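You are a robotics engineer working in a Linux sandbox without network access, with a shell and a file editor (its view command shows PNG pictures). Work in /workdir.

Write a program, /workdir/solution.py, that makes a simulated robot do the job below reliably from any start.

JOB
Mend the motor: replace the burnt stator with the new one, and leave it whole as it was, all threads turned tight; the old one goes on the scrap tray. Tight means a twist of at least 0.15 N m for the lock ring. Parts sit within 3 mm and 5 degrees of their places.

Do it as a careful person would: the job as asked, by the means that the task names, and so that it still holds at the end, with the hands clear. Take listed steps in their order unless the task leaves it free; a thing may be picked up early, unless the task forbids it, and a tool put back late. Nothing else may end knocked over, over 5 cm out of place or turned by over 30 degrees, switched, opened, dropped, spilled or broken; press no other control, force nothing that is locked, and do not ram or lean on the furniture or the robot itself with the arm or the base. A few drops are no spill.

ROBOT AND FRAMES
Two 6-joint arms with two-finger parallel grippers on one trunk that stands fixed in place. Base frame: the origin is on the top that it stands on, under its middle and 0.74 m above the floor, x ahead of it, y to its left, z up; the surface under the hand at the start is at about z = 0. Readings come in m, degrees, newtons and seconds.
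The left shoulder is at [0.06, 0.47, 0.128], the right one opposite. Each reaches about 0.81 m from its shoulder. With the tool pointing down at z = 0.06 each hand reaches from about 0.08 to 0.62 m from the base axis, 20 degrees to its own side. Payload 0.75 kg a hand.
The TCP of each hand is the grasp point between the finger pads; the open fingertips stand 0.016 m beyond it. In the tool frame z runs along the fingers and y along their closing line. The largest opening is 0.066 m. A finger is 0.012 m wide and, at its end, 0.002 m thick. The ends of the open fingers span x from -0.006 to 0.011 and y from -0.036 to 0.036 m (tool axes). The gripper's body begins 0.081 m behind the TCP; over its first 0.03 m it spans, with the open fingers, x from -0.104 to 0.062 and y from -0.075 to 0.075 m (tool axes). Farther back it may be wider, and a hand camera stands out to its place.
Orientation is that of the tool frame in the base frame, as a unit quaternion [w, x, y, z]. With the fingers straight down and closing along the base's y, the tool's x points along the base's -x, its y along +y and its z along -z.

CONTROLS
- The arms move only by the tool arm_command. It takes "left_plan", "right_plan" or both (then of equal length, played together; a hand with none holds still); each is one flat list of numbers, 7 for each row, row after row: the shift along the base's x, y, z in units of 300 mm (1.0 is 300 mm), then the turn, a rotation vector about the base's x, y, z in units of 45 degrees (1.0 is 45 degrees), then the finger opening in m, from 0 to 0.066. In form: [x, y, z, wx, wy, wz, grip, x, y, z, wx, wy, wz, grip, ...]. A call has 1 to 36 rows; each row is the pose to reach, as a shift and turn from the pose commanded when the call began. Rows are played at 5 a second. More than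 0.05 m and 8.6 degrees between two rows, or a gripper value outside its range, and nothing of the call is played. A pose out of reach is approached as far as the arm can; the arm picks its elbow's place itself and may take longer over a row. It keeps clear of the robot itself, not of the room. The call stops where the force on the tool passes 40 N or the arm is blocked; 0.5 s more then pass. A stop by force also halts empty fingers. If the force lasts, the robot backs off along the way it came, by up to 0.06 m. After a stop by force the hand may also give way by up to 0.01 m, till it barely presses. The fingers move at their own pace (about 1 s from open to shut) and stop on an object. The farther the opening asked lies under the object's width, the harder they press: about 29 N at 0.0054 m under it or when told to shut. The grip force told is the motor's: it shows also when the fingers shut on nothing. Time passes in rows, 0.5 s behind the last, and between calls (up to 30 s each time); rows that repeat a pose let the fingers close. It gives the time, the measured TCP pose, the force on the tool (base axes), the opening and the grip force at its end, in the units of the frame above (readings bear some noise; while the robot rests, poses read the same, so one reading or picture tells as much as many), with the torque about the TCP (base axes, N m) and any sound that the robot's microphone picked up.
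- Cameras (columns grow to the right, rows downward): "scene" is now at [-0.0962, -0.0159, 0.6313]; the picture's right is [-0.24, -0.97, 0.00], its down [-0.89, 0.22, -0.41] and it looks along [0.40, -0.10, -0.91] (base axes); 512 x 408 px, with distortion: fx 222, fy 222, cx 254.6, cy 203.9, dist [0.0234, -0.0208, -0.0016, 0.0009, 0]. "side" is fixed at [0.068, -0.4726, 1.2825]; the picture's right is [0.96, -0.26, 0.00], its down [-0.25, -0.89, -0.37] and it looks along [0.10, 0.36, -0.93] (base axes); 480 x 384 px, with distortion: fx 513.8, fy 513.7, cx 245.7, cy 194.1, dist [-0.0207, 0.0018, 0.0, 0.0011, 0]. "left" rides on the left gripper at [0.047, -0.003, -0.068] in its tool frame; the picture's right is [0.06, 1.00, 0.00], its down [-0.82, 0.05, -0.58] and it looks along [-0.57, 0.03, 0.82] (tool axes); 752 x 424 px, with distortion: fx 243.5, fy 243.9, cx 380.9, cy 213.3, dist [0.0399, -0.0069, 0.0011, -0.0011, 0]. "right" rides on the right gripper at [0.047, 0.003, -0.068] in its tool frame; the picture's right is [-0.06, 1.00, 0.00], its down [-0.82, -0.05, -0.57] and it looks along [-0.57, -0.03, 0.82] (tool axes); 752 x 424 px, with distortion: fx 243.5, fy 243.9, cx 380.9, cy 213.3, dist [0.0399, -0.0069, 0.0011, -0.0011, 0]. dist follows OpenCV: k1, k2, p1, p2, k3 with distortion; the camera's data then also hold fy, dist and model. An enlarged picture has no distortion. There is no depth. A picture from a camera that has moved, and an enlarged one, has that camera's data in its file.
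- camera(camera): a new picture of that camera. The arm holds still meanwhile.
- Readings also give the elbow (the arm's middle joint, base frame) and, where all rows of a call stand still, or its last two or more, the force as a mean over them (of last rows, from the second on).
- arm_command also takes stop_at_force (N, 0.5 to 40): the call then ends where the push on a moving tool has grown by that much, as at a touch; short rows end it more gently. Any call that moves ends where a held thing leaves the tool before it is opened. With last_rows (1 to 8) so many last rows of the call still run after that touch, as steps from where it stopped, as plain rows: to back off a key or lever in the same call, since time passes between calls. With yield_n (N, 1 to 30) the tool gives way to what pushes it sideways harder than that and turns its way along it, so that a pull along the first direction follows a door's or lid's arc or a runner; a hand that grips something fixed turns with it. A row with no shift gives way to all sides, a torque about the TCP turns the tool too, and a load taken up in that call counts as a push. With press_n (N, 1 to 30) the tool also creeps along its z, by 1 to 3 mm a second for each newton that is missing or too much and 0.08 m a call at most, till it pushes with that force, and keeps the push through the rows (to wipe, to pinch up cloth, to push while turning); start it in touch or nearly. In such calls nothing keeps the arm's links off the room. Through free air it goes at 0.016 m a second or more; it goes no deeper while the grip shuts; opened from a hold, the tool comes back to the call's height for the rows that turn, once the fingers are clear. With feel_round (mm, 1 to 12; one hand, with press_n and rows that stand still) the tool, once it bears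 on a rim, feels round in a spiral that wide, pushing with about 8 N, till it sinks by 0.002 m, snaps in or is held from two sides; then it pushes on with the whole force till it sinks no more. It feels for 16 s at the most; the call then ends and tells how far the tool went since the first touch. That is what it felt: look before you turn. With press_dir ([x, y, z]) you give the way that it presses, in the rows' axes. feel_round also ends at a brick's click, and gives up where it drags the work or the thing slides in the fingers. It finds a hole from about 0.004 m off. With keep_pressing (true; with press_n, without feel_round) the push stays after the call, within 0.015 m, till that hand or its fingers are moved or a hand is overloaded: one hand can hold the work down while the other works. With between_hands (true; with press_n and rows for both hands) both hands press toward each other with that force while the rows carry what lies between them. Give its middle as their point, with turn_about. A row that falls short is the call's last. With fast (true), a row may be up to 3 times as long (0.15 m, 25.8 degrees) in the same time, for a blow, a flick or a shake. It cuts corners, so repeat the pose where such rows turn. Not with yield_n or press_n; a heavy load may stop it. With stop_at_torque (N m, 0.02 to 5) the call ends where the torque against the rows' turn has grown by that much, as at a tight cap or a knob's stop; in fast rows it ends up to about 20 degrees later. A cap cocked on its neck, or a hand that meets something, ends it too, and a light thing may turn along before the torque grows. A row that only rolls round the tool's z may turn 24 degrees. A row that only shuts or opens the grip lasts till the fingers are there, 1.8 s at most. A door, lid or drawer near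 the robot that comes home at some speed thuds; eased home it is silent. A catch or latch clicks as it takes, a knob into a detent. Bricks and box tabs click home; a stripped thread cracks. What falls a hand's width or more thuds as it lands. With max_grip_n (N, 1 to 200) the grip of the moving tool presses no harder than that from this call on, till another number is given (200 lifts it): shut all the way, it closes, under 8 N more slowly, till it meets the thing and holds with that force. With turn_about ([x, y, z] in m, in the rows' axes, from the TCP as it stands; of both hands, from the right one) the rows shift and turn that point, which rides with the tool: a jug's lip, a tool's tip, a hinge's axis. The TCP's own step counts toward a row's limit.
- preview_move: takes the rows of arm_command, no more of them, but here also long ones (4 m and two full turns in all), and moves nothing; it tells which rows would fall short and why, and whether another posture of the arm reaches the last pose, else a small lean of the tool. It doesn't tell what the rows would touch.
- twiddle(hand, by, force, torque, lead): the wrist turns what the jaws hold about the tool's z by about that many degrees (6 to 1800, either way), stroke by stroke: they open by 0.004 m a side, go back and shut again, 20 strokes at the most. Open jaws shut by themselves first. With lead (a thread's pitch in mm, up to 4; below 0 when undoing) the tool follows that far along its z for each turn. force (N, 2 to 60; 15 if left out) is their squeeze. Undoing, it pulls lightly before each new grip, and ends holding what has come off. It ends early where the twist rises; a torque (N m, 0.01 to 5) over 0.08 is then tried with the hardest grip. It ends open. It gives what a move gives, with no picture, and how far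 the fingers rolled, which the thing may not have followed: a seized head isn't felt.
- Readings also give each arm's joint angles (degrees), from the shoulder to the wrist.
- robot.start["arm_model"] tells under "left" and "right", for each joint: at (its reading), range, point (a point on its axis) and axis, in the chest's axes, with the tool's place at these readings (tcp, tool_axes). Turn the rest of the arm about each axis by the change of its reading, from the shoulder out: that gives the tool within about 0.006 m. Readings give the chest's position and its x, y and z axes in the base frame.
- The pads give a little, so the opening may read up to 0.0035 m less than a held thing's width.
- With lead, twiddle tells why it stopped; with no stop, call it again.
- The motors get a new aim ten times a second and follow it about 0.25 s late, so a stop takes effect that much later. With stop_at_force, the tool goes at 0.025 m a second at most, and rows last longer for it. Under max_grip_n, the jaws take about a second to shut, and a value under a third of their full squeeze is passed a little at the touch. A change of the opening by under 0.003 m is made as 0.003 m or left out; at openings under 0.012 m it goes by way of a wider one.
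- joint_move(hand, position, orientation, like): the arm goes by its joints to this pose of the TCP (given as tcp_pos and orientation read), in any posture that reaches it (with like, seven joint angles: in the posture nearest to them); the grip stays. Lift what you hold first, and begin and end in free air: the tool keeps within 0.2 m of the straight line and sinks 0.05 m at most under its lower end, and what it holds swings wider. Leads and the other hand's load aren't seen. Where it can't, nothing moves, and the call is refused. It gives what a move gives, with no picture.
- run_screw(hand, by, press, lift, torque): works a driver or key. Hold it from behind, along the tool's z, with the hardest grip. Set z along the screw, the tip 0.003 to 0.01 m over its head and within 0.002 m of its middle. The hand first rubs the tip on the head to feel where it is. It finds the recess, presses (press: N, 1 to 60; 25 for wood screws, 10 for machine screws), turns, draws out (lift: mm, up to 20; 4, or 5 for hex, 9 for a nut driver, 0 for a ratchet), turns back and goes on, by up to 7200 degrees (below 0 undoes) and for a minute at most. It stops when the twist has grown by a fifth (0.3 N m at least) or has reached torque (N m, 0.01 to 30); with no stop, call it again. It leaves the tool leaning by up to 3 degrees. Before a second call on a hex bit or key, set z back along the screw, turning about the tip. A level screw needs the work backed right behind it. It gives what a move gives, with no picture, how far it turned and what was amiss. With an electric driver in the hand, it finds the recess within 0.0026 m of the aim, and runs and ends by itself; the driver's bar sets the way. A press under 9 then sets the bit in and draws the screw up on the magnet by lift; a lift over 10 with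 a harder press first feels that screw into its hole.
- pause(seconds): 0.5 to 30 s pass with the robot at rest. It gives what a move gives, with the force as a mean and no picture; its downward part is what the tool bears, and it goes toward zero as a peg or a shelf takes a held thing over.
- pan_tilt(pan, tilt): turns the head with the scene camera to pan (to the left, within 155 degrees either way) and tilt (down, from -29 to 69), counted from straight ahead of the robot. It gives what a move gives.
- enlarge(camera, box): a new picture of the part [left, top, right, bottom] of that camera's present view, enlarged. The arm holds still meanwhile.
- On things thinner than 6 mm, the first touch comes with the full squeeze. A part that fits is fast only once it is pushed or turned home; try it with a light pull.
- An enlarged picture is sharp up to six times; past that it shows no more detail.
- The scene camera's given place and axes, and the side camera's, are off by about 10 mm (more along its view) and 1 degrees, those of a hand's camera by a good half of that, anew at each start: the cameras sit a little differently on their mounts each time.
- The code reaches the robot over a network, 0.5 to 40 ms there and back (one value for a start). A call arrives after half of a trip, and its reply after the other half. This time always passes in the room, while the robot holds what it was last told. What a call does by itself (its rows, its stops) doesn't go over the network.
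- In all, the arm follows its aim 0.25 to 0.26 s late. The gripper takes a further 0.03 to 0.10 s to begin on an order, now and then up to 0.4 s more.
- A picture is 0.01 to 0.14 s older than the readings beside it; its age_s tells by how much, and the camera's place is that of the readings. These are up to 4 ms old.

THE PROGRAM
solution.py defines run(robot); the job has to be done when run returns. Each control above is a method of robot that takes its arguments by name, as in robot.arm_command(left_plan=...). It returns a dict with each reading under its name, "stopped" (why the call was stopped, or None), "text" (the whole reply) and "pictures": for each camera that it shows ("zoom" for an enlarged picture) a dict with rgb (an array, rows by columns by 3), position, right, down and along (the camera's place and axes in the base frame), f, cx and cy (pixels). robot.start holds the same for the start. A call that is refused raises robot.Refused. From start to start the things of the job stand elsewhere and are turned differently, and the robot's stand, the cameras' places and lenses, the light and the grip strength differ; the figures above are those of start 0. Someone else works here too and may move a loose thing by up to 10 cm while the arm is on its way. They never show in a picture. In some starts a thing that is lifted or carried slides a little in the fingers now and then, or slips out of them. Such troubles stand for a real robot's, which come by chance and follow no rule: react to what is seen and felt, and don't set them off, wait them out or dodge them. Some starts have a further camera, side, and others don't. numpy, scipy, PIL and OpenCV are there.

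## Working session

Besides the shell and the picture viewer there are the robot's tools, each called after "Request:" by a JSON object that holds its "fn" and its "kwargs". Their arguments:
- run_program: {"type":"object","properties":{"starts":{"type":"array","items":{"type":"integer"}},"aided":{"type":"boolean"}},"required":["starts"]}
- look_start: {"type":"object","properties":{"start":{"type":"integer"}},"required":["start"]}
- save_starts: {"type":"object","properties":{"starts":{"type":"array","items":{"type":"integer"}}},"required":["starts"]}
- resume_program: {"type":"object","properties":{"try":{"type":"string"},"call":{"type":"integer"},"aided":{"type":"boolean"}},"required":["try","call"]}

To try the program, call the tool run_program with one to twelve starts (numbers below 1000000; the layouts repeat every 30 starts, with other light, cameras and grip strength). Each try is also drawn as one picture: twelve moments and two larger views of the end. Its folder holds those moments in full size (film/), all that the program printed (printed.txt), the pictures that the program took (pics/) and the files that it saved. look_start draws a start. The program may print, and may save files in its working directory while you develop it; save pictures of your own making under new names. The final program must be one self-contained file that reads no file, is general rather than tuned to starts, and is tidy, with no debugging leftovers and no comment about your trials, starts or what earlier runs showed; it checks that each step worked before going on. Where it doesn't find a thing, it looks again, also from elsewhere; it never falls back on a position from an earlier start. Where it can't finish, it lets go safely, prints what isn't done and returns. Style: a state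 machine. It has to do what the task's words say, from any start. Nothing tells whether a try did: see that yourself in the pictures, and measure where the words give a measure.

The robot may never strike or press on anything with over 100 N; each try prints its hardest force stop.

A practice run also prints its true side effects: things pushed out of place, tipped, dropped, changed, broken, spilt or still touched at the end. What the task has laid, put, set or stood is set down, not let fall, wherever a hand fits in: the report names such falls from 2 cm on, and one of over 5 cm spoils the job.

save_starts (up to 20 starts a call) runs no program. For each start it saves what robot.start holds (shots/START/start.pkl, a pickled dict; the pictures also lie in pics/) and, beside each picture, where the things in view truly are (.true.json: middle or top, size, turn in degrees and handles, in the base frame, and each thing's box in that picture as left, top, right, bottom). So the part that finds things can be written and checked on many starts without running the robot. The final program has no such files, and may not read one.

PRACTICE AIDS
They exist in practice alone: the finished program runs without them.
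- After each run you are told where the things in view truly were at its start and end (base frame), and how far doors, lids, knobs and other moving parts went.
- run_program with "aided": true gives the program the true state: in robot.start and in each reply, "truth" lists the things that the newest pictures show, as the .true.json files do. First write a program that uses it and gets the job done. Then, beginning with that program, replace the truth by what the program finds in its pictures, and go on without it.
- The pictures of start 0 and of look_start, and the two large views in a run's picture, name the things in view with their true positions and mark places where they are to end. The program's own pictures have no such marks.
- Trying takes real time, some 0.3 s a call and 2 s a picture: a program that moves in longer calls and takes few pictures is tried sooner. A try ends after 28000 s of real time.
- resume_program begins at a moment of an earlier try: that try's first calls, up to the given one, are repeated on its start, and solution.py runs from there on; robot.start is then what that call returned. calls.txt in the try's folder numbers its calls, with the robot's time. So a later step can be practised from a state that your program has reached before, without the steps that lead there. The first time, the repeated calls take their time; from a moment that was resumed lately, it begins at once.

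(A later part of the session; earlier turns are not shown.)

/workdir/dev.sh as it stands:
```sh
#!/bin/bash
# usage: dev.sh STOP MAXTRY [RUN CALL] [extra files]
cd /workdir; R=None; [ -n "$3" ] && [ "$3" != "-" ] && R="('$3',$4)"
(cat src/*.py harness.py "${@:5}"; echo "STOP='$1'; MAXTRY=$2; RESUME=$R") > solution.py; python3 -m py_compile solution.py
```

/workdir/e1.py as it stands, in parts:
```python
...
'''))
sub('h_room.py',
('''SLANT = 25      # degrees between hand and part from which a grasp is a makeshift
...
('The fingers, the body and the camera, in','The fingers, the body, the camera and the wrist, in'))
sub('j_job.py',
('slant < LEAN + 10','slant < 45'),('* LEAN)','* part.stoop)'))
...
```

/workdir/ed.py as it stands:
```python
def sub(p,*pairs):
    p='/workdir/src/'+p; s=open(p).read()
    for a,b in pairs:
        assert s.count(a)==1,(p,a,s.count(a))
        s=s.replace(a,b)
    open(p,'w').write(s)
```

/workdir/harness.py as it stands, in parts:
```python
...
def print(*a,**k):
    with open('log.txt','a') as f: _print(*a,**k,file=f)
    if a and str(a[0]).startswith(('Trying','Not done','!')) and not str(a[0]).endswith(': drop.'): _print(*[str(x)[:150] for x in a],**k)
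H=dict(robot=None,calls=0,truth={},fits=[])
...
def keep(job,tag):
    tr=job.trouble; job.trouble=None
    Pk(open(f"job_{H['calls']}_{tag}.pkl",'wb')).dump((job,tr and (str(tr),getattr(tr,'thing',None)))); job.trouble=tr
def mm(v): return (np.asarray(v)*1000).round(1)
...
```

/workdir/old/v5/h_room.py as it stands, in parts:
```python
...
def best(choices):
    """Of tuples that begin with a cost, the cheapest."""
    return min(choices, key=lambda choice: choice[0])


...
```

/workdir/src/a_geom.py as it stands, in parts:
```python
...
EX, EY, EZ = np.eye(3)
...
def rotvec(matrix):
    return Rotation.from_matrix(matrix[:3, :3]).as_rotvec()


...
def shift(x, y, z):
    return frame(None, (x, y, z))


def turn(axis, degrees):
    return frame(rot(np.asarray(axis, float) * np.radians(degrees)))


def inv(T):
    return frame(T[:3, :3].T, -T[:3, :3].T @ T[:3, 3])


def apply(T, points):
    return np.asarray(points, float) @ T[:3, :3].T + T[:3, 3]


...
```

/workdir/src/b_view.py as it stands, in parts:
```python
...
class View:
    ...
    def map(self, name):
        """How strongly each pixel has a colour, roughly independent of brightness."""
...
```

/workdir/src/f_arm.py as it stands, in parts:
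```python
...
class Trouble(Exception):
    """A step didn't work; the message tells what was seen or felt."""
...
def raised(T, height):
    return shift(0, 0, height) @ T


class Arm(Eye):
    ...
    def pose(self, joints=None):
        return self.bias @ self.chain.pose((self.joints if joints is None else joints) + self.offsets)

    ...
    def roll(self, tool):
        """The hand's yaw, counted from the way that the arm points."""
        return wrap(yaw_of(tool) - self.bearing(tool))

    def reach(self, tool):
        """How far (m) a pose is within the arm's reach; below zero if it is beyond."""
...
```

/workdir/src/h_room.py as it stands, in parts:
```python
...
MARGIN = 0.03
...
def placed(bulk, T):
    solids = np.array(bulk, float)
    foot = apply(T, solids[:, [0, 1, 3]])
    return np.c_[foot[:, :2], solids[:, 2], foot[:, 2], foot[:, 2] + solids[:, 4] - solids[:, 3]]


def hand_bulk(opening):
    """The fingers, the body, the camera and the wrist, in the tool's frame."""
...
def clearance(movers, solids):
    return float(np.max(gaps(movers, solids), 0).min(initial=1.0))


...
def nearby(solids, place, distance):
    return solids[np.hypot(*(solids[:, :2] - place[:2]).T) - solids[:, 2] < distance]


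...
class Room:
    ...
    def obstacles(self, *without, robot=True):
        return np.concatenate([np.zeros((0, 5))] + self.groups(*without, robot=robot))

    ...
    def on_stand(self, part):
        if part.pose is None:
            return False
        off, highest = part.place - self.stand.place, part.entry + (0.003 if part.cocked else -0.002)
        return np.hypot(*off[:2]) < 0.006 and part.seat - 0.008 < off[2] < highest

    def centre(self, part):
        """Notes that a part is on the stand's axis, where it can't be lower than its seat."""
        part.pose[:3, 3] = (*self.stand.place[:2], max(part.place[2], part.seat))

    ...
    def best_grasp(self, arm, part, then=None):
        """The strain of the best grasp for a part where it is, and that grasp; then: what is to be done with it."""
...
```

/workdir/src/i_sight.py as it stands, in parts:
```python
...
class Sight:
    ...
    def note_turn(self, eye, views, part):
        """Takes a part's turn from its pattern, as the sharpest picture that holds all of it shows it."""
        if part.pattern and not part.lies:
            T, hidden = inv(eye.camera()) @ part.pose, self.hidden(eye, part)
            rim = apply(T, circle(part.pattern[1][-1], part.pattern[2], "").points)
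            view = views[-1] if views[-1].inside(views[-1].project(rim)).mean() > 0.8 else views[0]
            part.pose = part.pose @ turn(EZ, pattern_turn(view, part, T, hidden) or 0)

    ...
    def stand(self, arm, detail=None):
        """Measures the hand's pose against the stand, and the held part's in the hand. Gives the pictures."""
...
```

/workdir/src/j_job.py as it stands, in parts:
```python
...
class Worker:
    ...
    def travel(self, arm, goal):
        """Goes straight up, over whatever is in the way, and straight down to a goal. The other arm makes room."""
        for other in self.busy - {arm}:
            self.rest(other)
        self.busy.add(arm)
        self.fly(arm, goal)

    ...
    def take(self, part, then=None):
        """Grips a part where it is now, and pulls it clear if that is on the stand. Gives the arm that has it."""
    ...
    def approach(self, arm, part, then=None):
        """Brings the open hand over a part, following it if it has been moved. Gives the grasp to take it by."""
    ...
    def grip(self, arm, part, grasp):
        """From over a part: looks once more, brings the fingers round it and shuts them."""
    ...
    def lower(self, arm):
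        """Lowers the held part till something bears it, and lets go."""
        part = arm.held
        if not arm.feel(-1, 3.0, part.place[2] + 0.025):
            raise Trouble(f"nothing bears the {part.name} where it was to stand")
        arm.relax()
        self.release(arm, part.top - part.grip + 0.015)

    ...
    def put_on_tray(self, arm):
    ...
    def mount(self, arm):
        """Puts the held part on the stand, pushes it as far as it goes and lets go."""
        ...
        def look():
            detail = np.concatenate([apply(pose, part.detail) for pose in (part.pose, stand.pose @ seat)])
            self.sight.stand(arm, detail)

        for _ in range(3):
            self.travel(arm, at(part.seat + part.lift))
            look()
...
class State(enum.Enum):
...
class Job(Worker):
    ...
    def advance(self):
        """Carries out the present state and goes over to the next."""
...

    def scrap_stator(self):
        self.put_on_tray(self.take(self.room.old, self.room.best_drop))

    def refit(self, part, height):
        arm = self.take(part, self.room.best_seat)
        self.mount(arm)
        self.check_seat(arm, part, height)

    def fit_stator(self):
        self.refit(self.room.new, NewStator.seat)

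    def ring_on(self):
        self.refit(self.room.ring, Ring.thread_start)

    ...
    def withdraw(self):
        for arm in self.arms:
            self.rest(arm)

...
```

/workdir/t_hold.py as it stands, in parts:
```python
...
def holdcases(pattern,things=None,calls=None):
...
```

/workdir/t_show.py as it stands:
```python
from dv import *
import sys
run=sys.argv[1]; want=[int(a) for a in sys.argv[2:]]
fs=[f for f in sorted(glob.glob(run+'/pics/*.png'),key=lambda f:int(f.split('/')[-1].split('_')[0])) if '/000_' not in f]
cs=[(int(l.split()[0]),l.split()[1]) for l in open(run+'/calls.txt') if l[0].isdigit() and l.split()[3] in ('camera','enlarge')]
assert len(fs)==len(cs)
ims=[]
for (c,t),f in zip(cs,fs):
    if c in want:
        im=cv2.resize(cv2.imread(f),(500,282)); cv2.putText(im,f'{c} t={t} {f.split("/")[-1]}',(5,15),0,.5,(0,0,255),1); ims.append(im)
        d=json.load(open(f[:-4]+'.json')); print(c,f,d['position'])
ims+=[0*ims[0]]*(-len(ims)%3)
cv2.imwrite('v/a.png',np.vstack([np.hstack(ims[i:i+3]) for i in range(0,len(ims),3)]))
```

```bash
cd /workdir && grep -v "^  \[[0-9]*\] \(feel\|enter\|release\)" runs/081_start22/log.txt | sed -n '/put rotor/,$p' | cut -c1-190 | head -90
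```

```text
! put rotor [237.  438.5   0. ] r 0.18 way -10
== ROTOR_ON call 120 t=167.9
  [123] fly: miss [ 0.5  0.2 -0.1] l tip=[309.  405.5  91.7] roll=84 lean=[  0.  -27.8] F=[-1.  -0.5  2.7] w=0.0655
  [126] search: left False 1.00/180 shown 0.34 rotor [325.6 422.8   0. ] yaw -13.1 moved [0. 0. 0.]
Trying to push the rotor on: the rotor isn't seen where it was expected.
== RECOVER call 126 t=177.2
  [132] fly: miss [-0.8 -1.5  1.3] l tip=[326.4 424.3 198.7] roll=1 lean=[ 0.4 -0.5] F=[-4.1  0.2 -2.7] w=0.0655
  [134] search: left False 0.39/90 shown 1.00 rotor [325.6 422.8   0. ] yaw -13.1 moved [0. 0. 0.]
  [136] fly: miss [-1.9  0.3  0.4] l tip=[371.6 469.5 249.6] roll=-0 lean=[ 0.2 -0. ] F=[-4.9  0.  -4.1] w=0.0655
  [142] search: scene False 0.16/24 shown 0.72 rotor [325.6 422.8   0. ] yaw -13.1 moved [0. 0. 0.]
  [148] search: scene False 0.19/24 shown 0.79 rotor [325.6 422.8   0. ] yaw -13.1 moved [0. 0. 0.]
  [154] search: scene False 0.29/24 shown 0.93 rotor [325.6 422.8   0. ] yaw -13.1 moved [0. 0. 0.]
  [156] fly: miss [-0.5 -0.6  0.2] l tip=[291.2 427.8 199.8] roll=-0 lean=[ 0.1 -0. ] F=[0.3 0.8 2.6] w=0.0655
  [158] search: left True 0.81/90 shown 0.39 rotor [218.3 441.2  10.5] yaw -19.2 moved [-107.3   18.4   10.5]
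== ROTOR_ON call 158 t=212.6
  [161] fly: miss [-0.3  0.1  0.4] l tip=[245.2 409.9  93.6] roll=-69 lean=[-22.5  29.4] F=[-0.6 -1.2  2. ] w=0.0655
  [163] locate: True 0.87/1 shown 1.00 rotor [215.6 442.6   7.6] yaw -19.1 moved [-2.7  1.4 -2.9]
  [167] locate: True 0.83/1 shown 0.99 rotor [215.2 442.6   6.2] yaw -19.2 moved [-0.4  0.  -1.4]
  [169] grip: 270 tilt -35 w 0.018 hold [-1.3  0.4  2.2] l tip=[234.7 440.3  49. ] roll=-73 lean=[-23.9  29. ] F=[ 2.  -1.4  1.1] w=0.0166 part=[215.2 442.6   6.2] lean 25.2 yaw -19.2
  [172] fly: miss [ 0.4 -2.4  1.1] l tip=[152.7 229.1  76. ] roll=65 lean=[-0.  34.4] F=[ 4.6 -1.9 -1.5] w=0.0165 part=[152.8 229.3  28.9] lean 0.4 yaw 111.7
  [174] hold: 0.90 [ 0.9  0.1 -1.1] [-0.4  0.2 -0.3] l tip=[152.7 229.1  76. ] roll=65 lean=[-0.  34.4] F=[ 4.6 -1.9 -1.5] w=0.0165 part=[152.7 229.4  30.3] lean 0.3 yaw 111.7
  [189] locate: True 0.80/1 shown 1.00 rotor [152.4 224.6  -0.1] yaw 111.3 moved [ 0.1  0.1 -1.8]
  [192] fly: miss [ 0.9  1.7 -0.9] l tip=[151.4 222.9  95.2] roll=89 lean=[-0.2  0.7] F=[ 2.  -1.8 -1.4] w=0.0655
  [194] search: left False 0.32/90 shown 1.00 rotor [152.4 224.6  -0.1] yaw 111.3 moved [0. 0. 0.]
Trying to push the rotor on: the rotor isn't seen where it was expected.
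== RECOVER call 194 t=256.2
  [200] fly: miss [-1.5  0.  -0. ] l tip=[153.8 224.6 200. ] roll=-0 lean=[ 0.3 -0.2] F=[ 0.   0.  -2.2] w=0.0655
  [202] search: left True 0.86/6 shown 1.00 rotor [152.6 223.8  -1. ] yaw 109.7 moved [ 0.2 -0.8 -0.9]
== ROTOR_ON call 202 t=268.0
  [205] fly: miss [ 0.3 -0.8 -0.8] l tip=[174.4 232.6  91.4] roll=64 lean=[ 0.1 28.1] F=[ 0.6 -0.1  2.4] w=0.0655
  [207] search: left True 0.66/90 shown 1.00 rotor [152.5 224.4  -0.1] yaw 110.3 moved [-0.1  0.6  0.9]
  [211] locate: True 0.88/1 shown 1.00 rotor [152.4 224.6  -0.3] yaw 111.4 moved [-0.   0.2 -0.3]
  [213] grip: 270 tilt -28 w 0.018 hold [-0.9 -0.5  2.9] l tip=[152.8 225.3  47.1] roll=69 lean=[-0. 28.] F=[ 1.4 -0.7  2.6] w=0.0166 part=[152.4 224.6  -0.3] lean 0.0 yaw 111.4
  [215] fly: miss [0.8 0.  0. ] l tip=[152.4 227.6  77.5] roll=68 lean=[-0.1 27.8] F=[ 3.4 -4.4 -1.3] w=0.0166 part=[152.3 226.9  30. ] lean 0.2 yaw 110.6
  [217] hold: 0.92 [ 0.2 -0.2  0.6] [0.7 0.7 0.4] l tip=[152.4 227.6  77.5] roll=68 lean=[-0.1 27.8] F=[ 3.4 -4.4 -1.3] w=0.0166 part=[151.9 226.6  29.6] lean 1.0 yaw 110.6
  [230] locate: True 0.74/1 shown 1.00 rotor [152.  225.8  -3.7] yaw 110.0 moved [-0.5  0.5 -3.3]
  [233] fly: miss [ 0.3  0.9 -1.9] l tip=[151.7 224.9  92.7] roll=89 lean=[-0.3  0.5] F=[ 4.  -3.8  0.2] w=0.0657
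  [235] search: left True 0.89/6 shown 1.00 rotor [153.1 226.3  -0.9] yaw 110.3 moved [1.1 0.5 2.9]
  [239] locate: True 0.84/1 shown 1.00 rotor [153.7 226.1  -2.4] yaw 110.4 moved [ 0.6 -0.2 -1.6]
  [242] grip: 270 tilt 0 w 0.018 hold [-0.6 -0.7  0.5] l tip=[152.9 226.6  42.6] roll=89 lean=[ 0.  -0.1] F=[ 1.7 -2.8 -0.4] w=0.0166 part=[153.7 226.1  -2.4] lean 0.0 yaw 110.4
  [245] fly: miss [-0.5  0.1  3.6] l tip=[291.1  32.4 146.4] roll=28 lean=[0.4 0.1] F=[ 6.1 -9.5  1.3] w=0.0166 part=[291.3  31.9 101.4] lean 0.5 yaw 56.0
  [247] hold: 0.92 [ 0.   0.  -0.7] [-0.2 -0.5  0. ] l tip=[291.1  32.4 146.4] roll=28 lean=[0.4 0.1] F=[ 6.1 -9.5  1.3] w=0.0166 part=[291.   32.9 103.1] lean 0.7 yaw 56.0
  [247] stand: 0.87/6 corr [-0.6  0.8  0.1] [-0.4 -0.2 -0.2] thrust stand [290.7  31.7   0. ] yaw -33.3
  [251] hold: 0.94 [-0.1  0.  -0.3] [-0.2 -0.3  0. ] l tip=[291.2  32.4 134. ] roll=28 lean=[-0.3 -0.2] F=[ 0.1 -0.4  2.1] w=0.0166 part=[291.   32.3  90.7] lean 0.2 yaw 56.4
  [251] stand: 0.79/6 corr [ 0.6 -0.4 -0.3] [0.2 0.2 0.1] thrust stand [290.7  31.7   0. ] yaw -33.3
  [255] hold: 0.91 [-0.1 -0.  -0.5] [-0.1 -0.4  0. ] l tip=[291.   31.6 129.7] roll=28 lean=[-0.4  0.4] F=[-0.3  0.4  0.4] w=0.0166 part=[290.4  31.7  86.4] lean 0.4 yaw 56.5
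  [255] stand: 0.85/6 corr [-1.1  0.2  0.4] [-0.2 -0.4 -0.1] thrust stand [290.7  31.7   0. ] yaw -33.3
      [279] heard: snap 'snap'
  [284] stand: 0.84/2 corr [ 0.4 -0.3 -0.2] [0.2 0.3 0.1] thrust stand [290.7  31.7   0. ] yaw -33.3
  [284] locate: True 0.96/1 shown 1.00 rotor [290.7  31.7  60.4] yaw 57.1 moved [0.  0.  0.4]
! rotor: GUARD_ON 284 343.1
  [288] fly: miss [ 1.3 -0.7  0.5] l tip=[317.  282.1  54.8] roll=27 lean=[-0.2  0.1] F=[0.4 0.4 3. ] w=0.0657
  [290] search: left True 0.92/6 shown 1.00 new stator [318.9 278.6   5.8] yaw 5.8 moved [ 0.6 -2.8  5.6]
  [292] fly: miss [-0.1  0.5 -0.8] l tip=[337.9 264.3  58.8] roll=0 lean=[ 0.3 28. ] F=[ 1.2 -0.3  2.6] w=0.0657
  [296] locate: True 0.93/1 shown 1.00 new stator [319.1 278.2   5.4] yaw 5.8 moved [ 0.2 -0.4 -0.5]
  [299] grip: -42 tilt -28 w 0.0305 hold [-1.9  0.2  2.1] l tip=[318.4 278.5  13.1] roll=0 lean=[-0.2 27.8] F=[-1.8  3.   0.8] w=0.0291 part=[319.1 278.2   5.4] lean 0.0 yaw 5.8
  [301] fly: miss [-0.2 -1.3 -6. ] l tip=[196.6 371.2  43.7] roll=0 lean=[ 0.1 27.1] F=[ 3.1 -3.4 -2.8] w=0.0291 part=[197.4 370.9  36. ] lean 0.7 yaw 5.9
  [324] fly: miss [-2.4 -1.7  2.6] l tip=[372.1 471.4 247.4] roll=-0 lean=[-0.1  0.7] F=[-5.   0.  -2.4] w=0.0441
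! put new stator [197.1 369.7   0. ] r 0.17 way -36
== SCRAP_STATOR call 324 t=387.6
  [327] fly: miss [1.4 0.1 3. ] l tip=[268.5 316.5  52. ] roll=-62 lean=[-0.5  0.3] F=[ 0.7 -0.4  1.9] w=0.066
  [329] search: left True 0.84/6 shown 0.82 new stator [197.3 368.9   1.3] yaw 6.2 moved [-72.6  52.2   1.3]
  [330] fly: miss [-0.4  0.5  0.6] l tip=[211.6 349.4  52.9] roll=-10 lean=[-0.1 27.6] F=[-3.3  3.  -0.2] w=0.066
  [332] search: left True 0.96/6 shown 1.00 new stator [197.9 370.7   1. ] yaw 6.8 moved [ 0.6  1.8 -0.3]
  [336] locate: True 0.83/1 shown 1.00 new stator [198.4 370.2   1.4] yaw 6.8 moved [ 0.5 -0.4  0.4]
  [340] grip: 300 tilt -28 w 0.0305 hold [-1.3 -0.4  2. ] l tip=[198.6 370.6   8.8] roll=-11 lean=[ 0.2 28.1] F=[ 2.  -1.8  4.3] w=0.0297 part=[198.4 370.2   1.4] lean 0.0 yaw 6.8
  [342] fly: miss [-1.  -0.7  1. ] l tip=[169.5 257.   36.4] roll=43 lean=[ 0.2 28.1] F=[ 2.  -2.1 -2. ] w=0.0297 part=[169.7 256.6  29. ] lean 0.0 yaw 57.6
  [344] hold: 0.91 [0.2 0.4 0.6] [-0.3 -0.  -0.1] l tip=[169.5 257.   36.4] roll=43 lean=[ 0.2 28.1] F=[ 2.  -2.1 -2. ] w=0.0297 part=[169.3 257.   28.5] lean 0.3 yaw 57.6
  [356] locate: True 0.93/1 shown 1.00 new stator [167.4 256.3   1.3] yaw 57.1 moved [-0.3  0.1 -0. ]
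  [358] fly: miss [ 0.4 -1.6  3.7] l tip=[369.3 471.3 246.3] roll=-0 lean=[0.1 1. ] F=[ 3.6 -0.2  0.2] w=0.0447
  [359] fly: miss [ 2.1 -5.7  3.8] r tip=[271.8   1.  206.2] roll=-1 lean=[ 0.1 -9.6] F=[-2.5 -4.9 -1.4] w=0.066
  [360] stand: 0.91/11 corr [-3.9 -0.2 -2.3] [-1.  -2.4  2.7] thrust stand [290.7  31.7   0. ] yaw -33.3
  [363] fly: miss [-11.8   9.5   0.9] r tip=[177.8 218.2  49.3] roll=12 lean=[  3.1 -37.3] F=[ -4.7 -12.9   0. ] w=0.066
  [365] search: right True 0.51/90 shown 1.00 new stator [166.3 258.5   0.7] yaw 50.0 moved [-1.1  2.2 -0.6]
  [369] locate: True 0.59/7 shown 1.00 new stator [166.  256.6   2. ] yaw 54.5 moved [-0.3 -1.8  1.3]
  [379] settle: miss [-19.4  27.5 -18.5] 
       miss [-11.   17.5  -2.1] lag [-0.02  0.34 -0.42  0.76 -0.25 -1.24] moved [ 0.02  1.83  1.08  5.62 -4.93 -2.1 ] slack [ 0.27  0.47  0.37  0.13 -0.09 -0.16] F=[-0.1  1.8  2.4] 
       miss [-5.4  5.4 -2.4] lag [ 0.05  0.42 -0.59 -0.26  0.34  0.51] moved [-0.05  0.88  0.59  6.51 -4.69 -5.8 ] slack [ 0.25  0.47  0.37  0.13 -0.09 -0.16] F=[1.2 1.8 5. ] 
       miss [-4.4  4.4 -2.6] lag [ 0.12  0.29 -0.01  0.12 -0.22 -0.22] moved [-0.12  0.12  0.01  1.58 -0.21 -2.5 ] slack [ 0.27  0.47  0.37  0.13 -0.09 -0.16] F=[-1.1 -8.   6.7] 
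       miss [-4.   3.  -2.7] lag [0.02 0.21 0.02 0.09 0.28 0.05] moved [-0.02  0.15 -0.02  0.92 -0.49 -1.58] slack [ 0.27  0.47  0.36  0.13 -0.09 -0.16] F=[ 0.3 -2.4  8.1] 
       miss [-3.8  2.6 -2.6] lag [ 0.03  0.23 -0.11 -0.1   0.45  0.29] moved [-0.03  0.02  0.11  0.48 -0.21 -0.91] slack [ 0.27  0.47  0.37  0.13  0.09 -0.16] F=[-0.1 -2.4  8.5] 
       miss [-3.8  2.9 -2.6] lag [-0.    0.02 -0.47 -0.47  1.18  0.42] moved [ 0.   -0.02 -0.01 -0.11  0.1  -0.01] slack [ 0.27  0.47 -0.37 -0.13  0.09  0.16] F=[-0.5 -4.2  4.7] 
       miss [-2.3  4.9 -2.4] lag [-0.01 -0.15  0.41  0.42 -0.65 -0.3 ] moved [ 0.01  0.15 -0.86 -0.89  1.81  0.72] slack [ 0.27  0.47 -0.37 -0.13  0.09  0.16] F=[ -1.5 -10.1   5. ] 
       miss [-2.4  4.5 -2.5] lag [ 0.09  0.36  0.03 -0.23 -0.52 -0.03] moved [-0.09  0.04  0.07  0.7  -0.2  -0.  ] slack [ 0.26  0.47  0.37  0.13 -0.09 -0.09] F=[ 1.4 -3.2 10.8] 
       miss [-2.6  4.2 -2.5] lag [ 0.03  0.33  0.02  0.11 -0.42 -0.4 ] moved [-0.03  0.03  0.01  0.2  -0.1   0.  ] slack [ 0.27  0.47  0.37  0.13 -0.09 -0.16] F=[-0.7 -9.8 12.8]
Trying to put the burnt stator on the scrap tray: the fingers don't get round the new stator.
== RECOVER call 379 t=474.7
== SCRAP_STATOR call 383 t=479.9
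  [386] fly: miss [-13.9   9.7   1.1] r tip=[177.2 218.4  49.9] roll=11 lean=[  4.4 -37. ] F=[ 3.6 11.3 -1.3] w=0.0655
  [388] search: right True 0.57/90 shown 1.00 new stator [165.9 257.7   4.1] yaw 53.4 moved [-0.1  1.1  2. ]
```

```bash
cd /workdir && grep -n "\[1[89][0-9]\]\|\[2[01][0-9]\]" runs/081_start21/log.txt | cut -c1-420; sed -n 136,261p src/f_arm.py; python3 t_show.py runs/081_start21 179 184 185 214 215
```

```text
63:  [180] hold: 0.94 [-0.1  0.  -0.4] [ 0.1 -0.2 -0. ] r tip=[198.6 -44.  136.3] roll=-59 lean=[0.3 0.4] F=[4.2 8.8 0.9] w=0.0167 part=[197.9 -44.1  91.6] lean 0.2 yaw -77.9
64:  [180] stand: 0.84/6 corr [-0.3 -0.1  0. ] [ 0.1 -0.1 -0. ] thrust stand [197.2 -43.6   0. ] yaw 12.5
65:  [185] hold: 0.92 [-0.   0.  -0.3] [ 0.1 -0.1  0. ] r tip=[197.4 -43.1 129.6] roll=-59 lean=[-0.1  0.7] F=[-0.8 -4.   0.2] w=0.0167 part=[196.5 -43.6  84.9] lean 0.5 yaw -77.7
66:  [185] stand: 0.83/6 corr [ 0.1 -0.3 -0.1] [-0.  -0.   0.1] thrust stand [197.2 -43.6   0. ] yaw 12.5
67:  [193] enter: True (0.0,1.5,4.7)1 (0.3,-0.8,2.6)-1 (-0.8,0.1,2.7)1 (-0.4,1.2,1.7)1 (0.5,0.1,0.0)2 (-0.2,-0.3,-2.5)-0 (0.0,0.1,-3.1)2 (0.1,0.4,-5.8)2
68:      [210] heard: snap 'snap'
69:  [210] feel: True 72.6:2 69.4:1 68.2:1 65.7:1 64.3:2 61.8:3 61.2:8 61.0:12 60.9:14 60.9:16 60.8:13 60.7:16 60.7:19 60.6:18 60.7:21 60.4:21 59.2:21
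70:  [213] release: r tip=[197.8 -43.4 103.7] roll=-59 lean=[ 0.7 -0.4] F=[-0.7 -1.2 -6.4] w=0.0167 part=[197.7 -43.1  59. ] lean 0.9 yaw -77.5
71:  [215] stand: 0.85/2 corr [-0.1  0.1 -0. ] [0.1 0.  0.1] thrust stand [197.2 -43.6   0. ] yaw 12.5
72:  [215] locate: True 0.92/1 shown 1.00 rotor [197.2 -43.6  60.2] yaw -69.0 moved [0.  0.  0.2]
74:  [218] fly: miss [-2.5  2.2 -6.7] r tip=[ 372.4 -472.2  256.7] roll=1 lean=[0.4 0. ] F=[-4.9  0.1 -3.1] w=0.0316
    def solve(self, poses):
        """Joint angles for poses that follow one another."""
        way, limits = [self.joints + self.offsets], self.chain.range + self.offsets[:, None]
        for pose in poses:
            way.append(self.chain.solve(inv(self.bias) @ pose, way[-1], limits))
        return [joints - self.offsets for joints in way[1:]]

    def between(self, start, end, shares):
        """Poses on the way from one to another, with the wrist rolling the way round that its range allows."""
        yaws = [self.bearing(T) + self.roll(T) for T in (start, end)]
        leans = [rotvec(turn(EZ, -yaw) @ T @ inv(DOWN)) for yaw, T in zip(yaws, (start, end))]
        return [shift(*((1 - s) * start[:3, 3] + s * end[:3, 3])) @ turn(EZ, (1 - s) * yaws[0] + s * yaws[1])
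                @ frame(rot((1 - s) * leans[0] + s * leans[1])) @ DOWN for s in shares]

    def line(self, start, end, step=0.03):
        angle = abs(self.roll(end) - self.roll(start)) + abs(self.bearing(end) - self.bearing(start))
        angle = max(angle, np.degrees(np.linalg.norm(difference(end, start)[3:])))
        count = int(np.ceil(max(np.linalg.norm(end[:3, 3] - start[:3, 3]) / step, angle / 7, 1e-3)))
        return self.between(start, end, np.arange(1, count + 1) / count)

    def play(self, way, onward=False):
        """Sends joint angles as rows, each led by what is left of the joint's dead band. Any stop is trouble.

        The rows start from where the joints are, or onward from where they were last sent, as in contact.
        """
        if not onward:
            stuck = np.clip(1 - np.sign(self.slack) * (self.joints - self.before) / np.radians(0.15), 0, 1)
            self.slack = np.clip(self.slack + stuck * (self.aim - self.joints), -SLACK, SLACK)
            self.aim = self.before = self.joints
        origin, rows = self.chain.pose(self.aim + self.slack + DROOP), []
        for joints in way:
            step = joints - self.aim
            wanted = np.clip(step / np.radians(0.06), -1, 1) * SLACK
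            taken = np.where((wanted - self.slack) * step > 0, wanted - self.slack, 0) * (abs(step) > np.radians(0.02))
            self.aim, self.slack = joints, self.slack + taken
            move = difference(self.chain.pose(self.aim + self.slack + DROOP), origin)
            rows += [*(move[:3] / 0.3), *(np.degrees(move[3:]) / 45), self.grip]
        reply = self.read(self.robot.arm_command(**{self.name + "_plan": [float(x) for x in rows]}))
        short = np.linalg.norm(self.miss(self.pose(self.aim))[:3]) > 0.02
        if reply["stopped"] or short and any("out of reach" in key for key in reply):
            self.aim, self.slack = self.joints, np.zeros(6)
            raise Trouble(f"the {self.name} arm was stopped: {reply['stopped'] or 'the pose is out of its reach'}")

    def follow(self, poses):
        """Goes through poses and comes to rest."""
        way = self.solve(poses)
        way += way[-1:]
        for count, rows in enumerate(np.array_split(way, int(np.ceil(len(way) / 30)))):
            self.play(rows, onward=count > 0)

    def move(self, target, step=0.03):
        self.follow(self.line(self.pose(), target, step))

    def miss(self, target, point=TIP):
        now = self.pose()
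        return np.r_[apply(target, point) - apply(now, point), difference(target, now)[3:]]

    def jacobian(self, point):
        T, J = self.chain.forward(self.joints + self.offsets)
        J[:3] += np.cross(J[3:].T, T[:3, :3] @ point).T
        return J

    def settle(self, target, point=TIP, within=0.0007, degrees=0.8, height=0.0012, tries=6):
        """Brings a point that rides with the tool to its target; the wrist trims what the big joints can't."""
        weight = 1 / np.r_[within, within, height, [np.radians(degrees)] * 3]
        for _ in range(tries):
            miss = self.miss(target, point) * weight
            if max(np.linalg.norm(part) for part in np.split(miss, [2, 3])) < 1:
                return True
            J = self.jacobian(point)
            A, choices = J * weight[:, None], []
            for still in range(8):
                free = np.array([not still & 1, not still & 2, not still & 4, True, True, True])
                step = np.zeros(6)
                step[free] = np.linalg.solve(A[:, free].T @ A[:, free] + 2e3 * np.eye(free.sum()), A[:, free].T @ miss)
                step = np.clip(self.joints + step, *self.chain.range.T) - self.joints
                choices.append((np.sum((A @ step - miss) ** 2) + 0.25 * free.sum(), step))
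            step = best(choices)[1]
            size = max(np.linalg.norm(J[:3] @ step) / 0.025, np.linalg.norm(J[3:] @ step) / np.radians(5), 1)
            self.play([self.joints + step / size] * 3)
        return False

    def steer(self, target, point, drop):
        """One short step: the arm sinks by drop while the wrist brings a point over its target."""
        step = self.solve([raised(self.pose(), -drop)])[0] - self.joints
        weight = 1 / np.r_[0.0003, 0.0003, np.radians(1)]
        A, miss = self.jacobian(point)[[0, 1, 5], 3:] * weight[:, None], self.miss(target, point)[[0, 1, 5]] * weight
        step[3:] += 0.7 * np.linalg.solve(A.T @ A + 2e3 * np.eye(3), A.T @ miss)
        self.play([self.joints + step] * 2)

    def relax(self):
        """Takes back what the arm was sent beyond where it has got to, so that it stops pushing."""
        self.play([(self.aim + self.joints) / 2] + [self.joints] * 2, onward=True)

        self.grip = opening
        self.play([self.aim] * 2, onward=True)

    def feel(self, way, force, distance):
        """Goes up (way 1) or down (-1) in short steps till it is held back by a force or hears a snap. Tells if so.

        In a firm push the wrist gives way to sideways forces, so that the push stays straight.
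        """
        start, free, was, self.snapped = self.pose(), None, self.tip()[2], False
        for step in range(1, int(distance / 0.002) + 1):
            self.play(self.solve([raised(start, 0.002 * way * step)]), onward=step > 1)
            against, height = -way * self.force[2], self.tip()[2]
            behind_aim = way * (self.pose(self.aim) - self.pose())[2, 3]
            if self.snapped or against > 35:
                return True
            if free is None or way * (height - was) > 0.0012:
                free = against if free is None else min(against, free + 1.0)
            elif against - free > force or behind_aim > 0.003 + force / 700:
                return True
            elif against - free > 6:
                wrist = shift(*apply(start, WRIST))
                start = wrist @ frame(rot(0.003 * np.cross(self.force, EZ))) @ inv(wrist) @ start
            was = height
        return False

    def holds(self):
        """Whether the fingers are as far apart as what they were shut on is wide."""
        return self.span - 0.004 < self.opening < self.span + 0.002

    def cover(self):
        return finger_cover(self.tool_in_camera, self.opening)
179 runs/081_start21/pics/209_right.png [0.172, -0.0497, 0.222]
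184 runs/081_start21/pics/215_right.png [0.1715, -0.0482, 0.2152]
185 runs/081_start21/pics/216_zoom.png [0.1715, -0.0482, 0.2152]
214 runs/081_start21/pics/246_right.png [0.1696, -0.0495, 0.2069]
215 runs/081_start21/pics/247_zoom.png [0.1696, -0.0495, 0.207]
```

View /workdir/v/a.png

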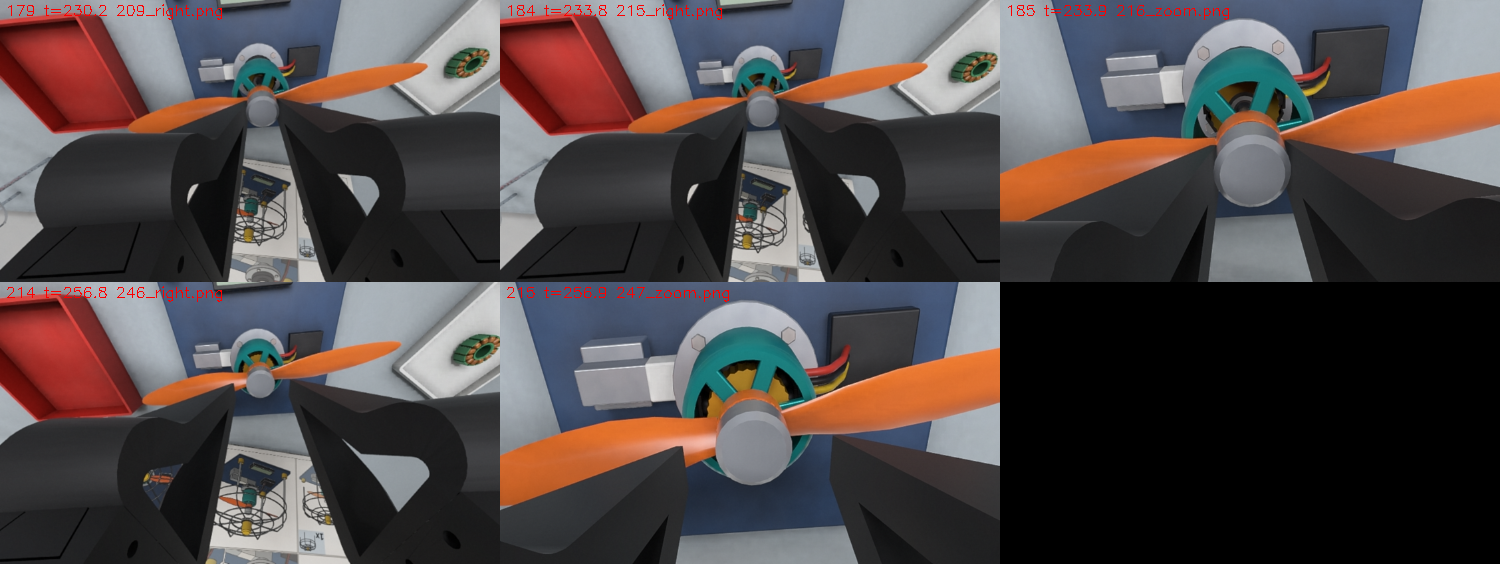

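```bash
cd /workdir && awk '$2>=318 && $2<=400 && ($4=="camera"||$4=="enlarge"||$4=="pan_tilt"){printf "%s:%s:%s ", $1,$2,substr($4,1,3)}' runs/080_start12014/calls.txt; echo; cat t_x.py | head -40; echo ----; cat t_hold.py | head -40; ls runs | grep "^07[0-9]" | cut -d_ -f1 | sort | uniq -c; ls runs/*/rec.pkl | wc -l
```

```text
220:326.3:cam 221:326.6:enl 222:329.7:enl 225:335.4:cam 226:335.5:enl 233:346.4:cam 234:346.5:enl 237:348.6:cam 238:348.7:enl 239:348.9:cam 240:349.0:enl 263:367.8:cam 264:367.9:enl 269:376.8:cam 270:377.2:enl 273:380.1:cam 274:380.1:enl 280:390.0:cam 281:390.1:enl 284:392.1:cam 285:392.2:enl 287:393.4:cam 288:393.4:enl 
from t_f import *
def scores(view,camera,thing,centre,span,covered,colour):
    _, radius, height = thing.mark
    image = np.maximum(view.map(colour), np.median(view.map(colour)))
    step = np.clip(radius / 3, 0.004, 0.012)
    grid = np.stack(np.meshgrid(*[np.arange(-s, s + 1e-6, step) for s in span], [height], indexing="ij"), -1)[:, :, 0]
    means = []
    for spots in (circle(0.45 * radius, 0, "", 7) + circle(0.8 * radius, 0, "", 13), circle(1.65 * radius, 0, "", 16)):
        points = apply(inv(camera), (centre + grid)[:, :, None] + spots.points)
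        pixels = view.project(points)
        valid = view.inside(pixels) & (points[..., 2] > 0.02) & (True if covered is None else ~covered(points))
        means.append(((view.sample(image, pixels) * valid).sum(2) / np.maximum(valid.sum(2), 1), valid.mean(2)))
    score = (means[0][0] - means[1][0]) * np.minimum(1, 2 * np.minimum(means[0][1], means[1][1])) ** 2
    peaks = (score == ndimage.maximum_filter(score, int(2 * radius / step) + 1)) & (score > 0.02)
    o=np.argsort(-score[peaks]); return (centre+grid[peaks])[o],score[peaks][o]
def show(tag,l,place):
    room=roomof(l); old=room.old; poses={o:inv(l['cam'])@o.pose for o in room.things(old) if o.solids and not(tag!='true' and o is room.new)}
    hid=hidden_by(poses,finger_cover(l['tic'],l['opening']) if l['tic'] is not None else Stencil()); v=loadview(l['files'][0]); s=''
    for c in ('dark','soot'):
        P,S=scores(v,l['cam'],old,place*(1,1,0),(.15,.15),hid,c); k=[i for i in range(len(P)) if np.hypot(*(P[i]-place)[:2])<.018]
        s+=f' {c}: '+(f'rank {k[0]} score {S[k[0]]:.2f}' if k else 'none')+f' (n={int((S>.06).sum())})'
    print(tag,l['run'][5:],l['call'],s)
for l in falses():
    if l['kind']=='FALSE' and l['thing']=='OldStator': show('false',l,l['pose'][:3,3])
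n=0
for run in sorted(glob.glob('runs/0[4-7]*')):
    if not os.path.exists(run+'/rec.pkl'): continue
    try: L=recs(run)
    except Exception as e: continue
    for l in L:
        l['run']=run
        if l['tag'] not in('search','locate') or l['pose'] is None or 'room' not in l: continue
        if l['pre'] is not None and np.array_equal(l['pre'],l['pose']): continue
        if l['thing']=='OldStator' and (l['tag']=='search' or run[5:8]=='077'): show('true',l,apply(l['pose'],.008*EZ))
        if l['thing']=='NewStator' and l['tag']=='search' and run[5:8]=='077': show('new',l,l['pose'][:3,3])
----
from t_bench import *
class HArm(FakeArm):
    def carry(s): pass
def holdcases(pattern,things=None,calls=None):
    for run in sorted(glob.glob(pattern)):
        if not os.path.exists(run+'/rec.pkl'): continue
        for l in recs(run):
            if l['tag']=='hold' and (not things or l['thing'] in things) and (not calls or l['call'] in calls):
                room=roomof(l); th=next(t for t in room.things() if type(t).__name__==l['thing'])
                arm=HArm(l,[loadview(x) for x in l['files']]); arm.held=th; arm.hold=l['pre'].copy(); arm.tool_in_camera=l['tic']
                yield run,l,arm,room,th
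     12 070
      1 071
      4 072
      1 073
      1 074
      1 075
      1 076
     12 077
     12 078
     12 079
185
```

```bash
cd /workdir && python3 t_show.py runs/080_start12014 221 222 226 234 238 240 264 274 281 >/dev/null; cat t_bench.py
```

```text
from dv import *
import time, collections
class FakeArm(Arm):
    def __init__(s,l,vs): s.l,s.vs,s.name=l,vs,l['hand']
    def camera(s): return s.l['cam']
    def cover(s): return finger_cover(s.l['tic'],s.l['opening']) if s.l['tic'] is not None else Stencil()
    def closer(s,v,p): return s.vs
    def look(s): return s.vs[0]
def cases(pattern,tags,things=None):
    for run in sorted(glob.glob(pattern)):
        if not os.path.exists(run+'/rec.pkl'): continue
        fs=sorted(glob.glob(run+'/pics/*.png'))
        for l in recs(run):
            if l['tag'] in tags and l['hand']!='scene' and (not things or l['thing'] in things) and l['pre'] is not None:
                f=l['files']
                if l['tag']=='search' and len(f)>1: f=[f[0],fs[fs.index(f[0])+1]]
                room=roomof(l); th=next(t for t in room.things() if type(t).__name__==l['thing']); th.pose=l['pre'].copy()
                yield run,l,[loadview(x) for x in f],room,th
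if __name__=='__main__':
    out=collections.defaultdict(list); ims=[]
    for run,l,vs,room,th in cases(sys.argv[1],sys.argv[2].split(','),sys.argv[3:]):
        arm=FakeArm(l,vs); S=Sight(room); got=[]; note=S.note; S.note=lambda e,v,t,f:(got.append(f),note(e,v,t,f)); t0=time.time(); on=th in room.parts and room.on_stand(th); hid=S.hidden(arm,th)
        r=S.search(arm,vs[0],th,th.place,(.13,.13),1) if l['tag']=='search' else S.locate(arm,th,vs)
        sh=got[0].share() if got else 0; z=(l['cam']@got[0].pose)[2,3]*1000 if got else np.nan
        out[l['tag'],l['thing'],'stand' if on else 'table'].append(f"{sh:.2f}/{z:.1f}"+(f"<{run[-7:]}:{l['call']}>" if sh<.7 else ''))
        if sh<.7: ims.append(showfit(vs[-1],th.model,got[0].pose if got else inv(l['cam'])@th.pose,hid))
    for k,v in sorted(out.items()): print(*k,' '.join(v))
    if ims: montage(ims[:12],'v/a.png',3,500)
```

View /workdir/v/a.png

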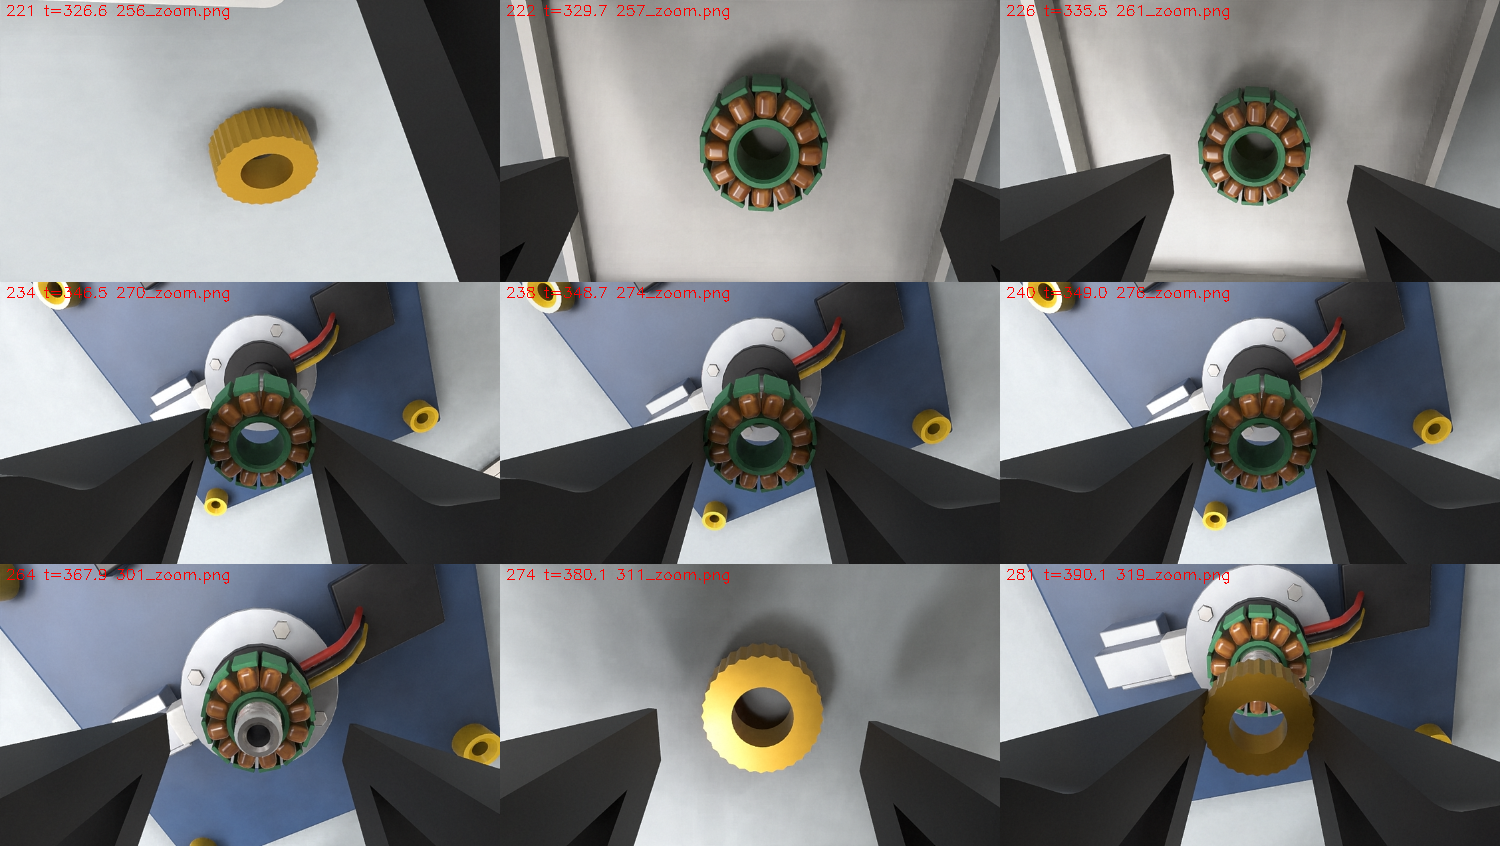

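```bash
cd /workdir && cat > t_turn.py <<'EOF'
from t_hold import *
for pat in ('runs/077*','runs/079*','runs/070*','runs/081*'):
    out=collections.defaultdict(list)
    for run,l,arm,room,th in holdcases(pat,('Rotor','NewStator')):
        if len(arm.vs)<2 or l['pose'] is None: continue
        th.pose=l['pose'].copy()
        if np.hypot(*(th.place-room.stand.place)[:2])>.02: continue
        y=th.pose.copy(); Sight(room).note_turn(arm,arm.vs,th)
        out[l['thing'],run[5:]].append(round(np.degrees(rotvec(inv(y)@th.pose)[2]),1))
    for t in ('Rotor','NewStator'): print(pat,t,' | '.join(k[1][9:]+': '+' '.join(map(str,v)) for k,v in out.items() if k[0]==t))
EOF
python3 t_turn.py
```

```text
runs/077* Rotor 6030: -2.2 -2.1 -2.1 | 6031: -6.9 -7.0 -7.0 | 6032: 1.2 0.9 1.0 | 6034: 0.7 0.5 0.5 | 6036: -0.4 -0.4 -0.5 | 6038: -0.6 -0.6 -0.6 | 6040: 1.9 1.5 1.8 | 6041: -1.9 -2.9 -2.6 | 6042: -0.4 -0.3 -0.7 | 6043: 1.1 1.1 1.0 | 6044: 1.5 1.2 1.0 | 6046: -0.1 -0.1 -0.1
runs/077* NewStator 6030: 1.4 1.1 1.3 | 6031: -0.2 -0.1 -0.2 | 6032: 0.1 0.2 0.2 | 6034: 1.0 1.3 1.3 | 6036: 0.5 0.4 0.4 | 6038: -1.2 -0.7 -0.5 | 6040: 0.9 1.0 1.1 | 6041: 0.2 0.0 0.1 | 6042: 0.8 0.9 0.8 | 6043: 0.7 0.4 0.5 | 6044: 0.6 0.5 0.6 | 6046: 1.8 1.7 1.9
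runs/079* Rotor 
runs/079* NewStator 9001: -2.3 -1.7 -1.7 | 9013: -0.9 -0.1 0.7 | 9015: -0.7 -0.4 -0.4 | 9016: -0.6 -0.5 -0.5 | 9018: -0.1 -0.0 0.3 | 9019: -0.4 -0.4 -0.3 | 9021: -0.0 -0.1 0.2 | 9022: 1.5 2.0 1.8 | 9024: -0.7 -1.3 -1.5 | 9025: 1.6 1.5 1.7 | 9027: -7.0 -7.1 -7.3 | 9029: 0.4 0.5 0.5
runs/070* Rotor 6003: -3.0 -2.4 -2.9 | 6005: -0.2 0.0 -0.1 | 6007: 2.3 2.1 2.2 | 6009: 6.2 6.7 6.8 | 6013: 2.8 2.7 2.8 | 6015: 0.9 0.9 0.8 | 6017: 1.5 1.3 1.4 | 6019: 0.2 0.0 0.1 | 6023: 1.5 6.3 6.3 | 6028: 1.6 1.6 1.6
runs/070* NewStator 6003: -0.8 -0.8 -0.7 | 6005: -0.3 0.2 0.2 | 6007: -0.9 -1.1 -1.3 | 6009: 0.4 0.3 0.6 | 6011: -0.2 -0.1 -0.2 | 6013: 0.2 0.6 0.6 | 6015: 0.1 -0.1 -0.1 | 6017: 0.0 0.2 0.3 | 6019: -0.1 -0.1 -0.0 | 6023: 0.7 0.7 0.7 | 6028: 0.8 0.9 0.8
runs/081* Rotor 14: -0.8 -0.7 -0.9 | 16: -2.0 -2.3 -2.4 | 21: 7.7 8.1 8.1 | 22: 1.5 1.5 0.8
runs/081* NewStator 
```

```bash
cd /workdir && cat > t_e.py <<'EOF'
from ed import sub
sub('j_job.py',('''            self.sight.stand(arm, detail)

        for _ in range(3):
''','''            self.sight.note_turn(arm, self.sight.stand(arm, detail), part)
            arm.hold = inv(arm.pose()) @ part.pose

        for _ in range(3):
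'''),
('''    def scrap_stator(self):
        self.put_on_tray(self.take(self.room.old, self.room.best_drop))
''','''    def scrap_stator(self):
        """If the stator has fallen out of reach of the arm by the tray, the other passes it on by way of the stand."""
        room = self.room

        def strain(then):
            return min(room.best_grasp(arm, room.old, then)[0] for arm in self.arms)

        if not room.on_stand(room.old) and strain(room.best_drop) > strain(room.best_seat) + 3:
            self.mount(self.take(room.old, room.best_seat))
        self.put_on_tray(self.take(room.old, room.best_drop))
        if not room.on_tray(room.old):
            raise Trouble("the burnt stator has come to stand outside the scrap tray")
'''))
sub('h_room.py',('''    def centre(self, part):
''','''    def on_tray(self, part):
        return np.abs(apply(inv(self.scrap.pose), part.place)[:2]).max() < 0.05

    def centre(self, part):
'''))
EOF
python3 t_e.py; awk 'length>120' src/*.py
cat > x_near.py <<'EOF'
def custom(job):
    while job.state is not State.SCRAP_STATOR and job.attempts<3: job.advance()
    keep(job,'SCRAP_STATOR'); room=job.room; old=room.old; arm=job.left
    job.grip(arm,old,job.approach(arm,old)); job.take(old)
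    solids=room.obstacles(old); best_=[]
    for x in np.arange(0.1,0.4,0.01):
        for y in np.arange(0.15,0.35,0.01):
            for yaw in range(0,360,30):
                pose=shift(x,y,0)@turn(EZ,yaw); tool=pose@inv(arm.hold)
                if arm.reach(tool)>0.005 and abs(arm.roll(tool))<60 and clearance(placed(old.bulk,pose),solids)>0.02 and clearance(placed(hand_bulk(0.045),tool),nearby(solids,pose[:3,3],.2))>0.006:
                    best_.append((np.hypot(x-0.14,y-0.22),pose))
    pose=best(best_)[1]; job.travel(arm,raised(pose,MARGIN)@inv(arm.hold)); job.lower(arm)
    print('! put',mm(pose[:3,3]),[[round(room.best_grasp(a,old,t)[0],2) for a in job.arms] for t in (room.best_drop,room.best_seat)])
    while job.state is not State.RING_ON and job.attempts<4:
        print(f"== {job.state.name} call {H['calls']} t={H.get('t')}"); job.advance()
    print('! stator:',job.state.name,H['calls'],H.get('t')); job.withdraw()
EOF
./dev.sh END 4 - - x_near.py
```

```text
(no output)
```

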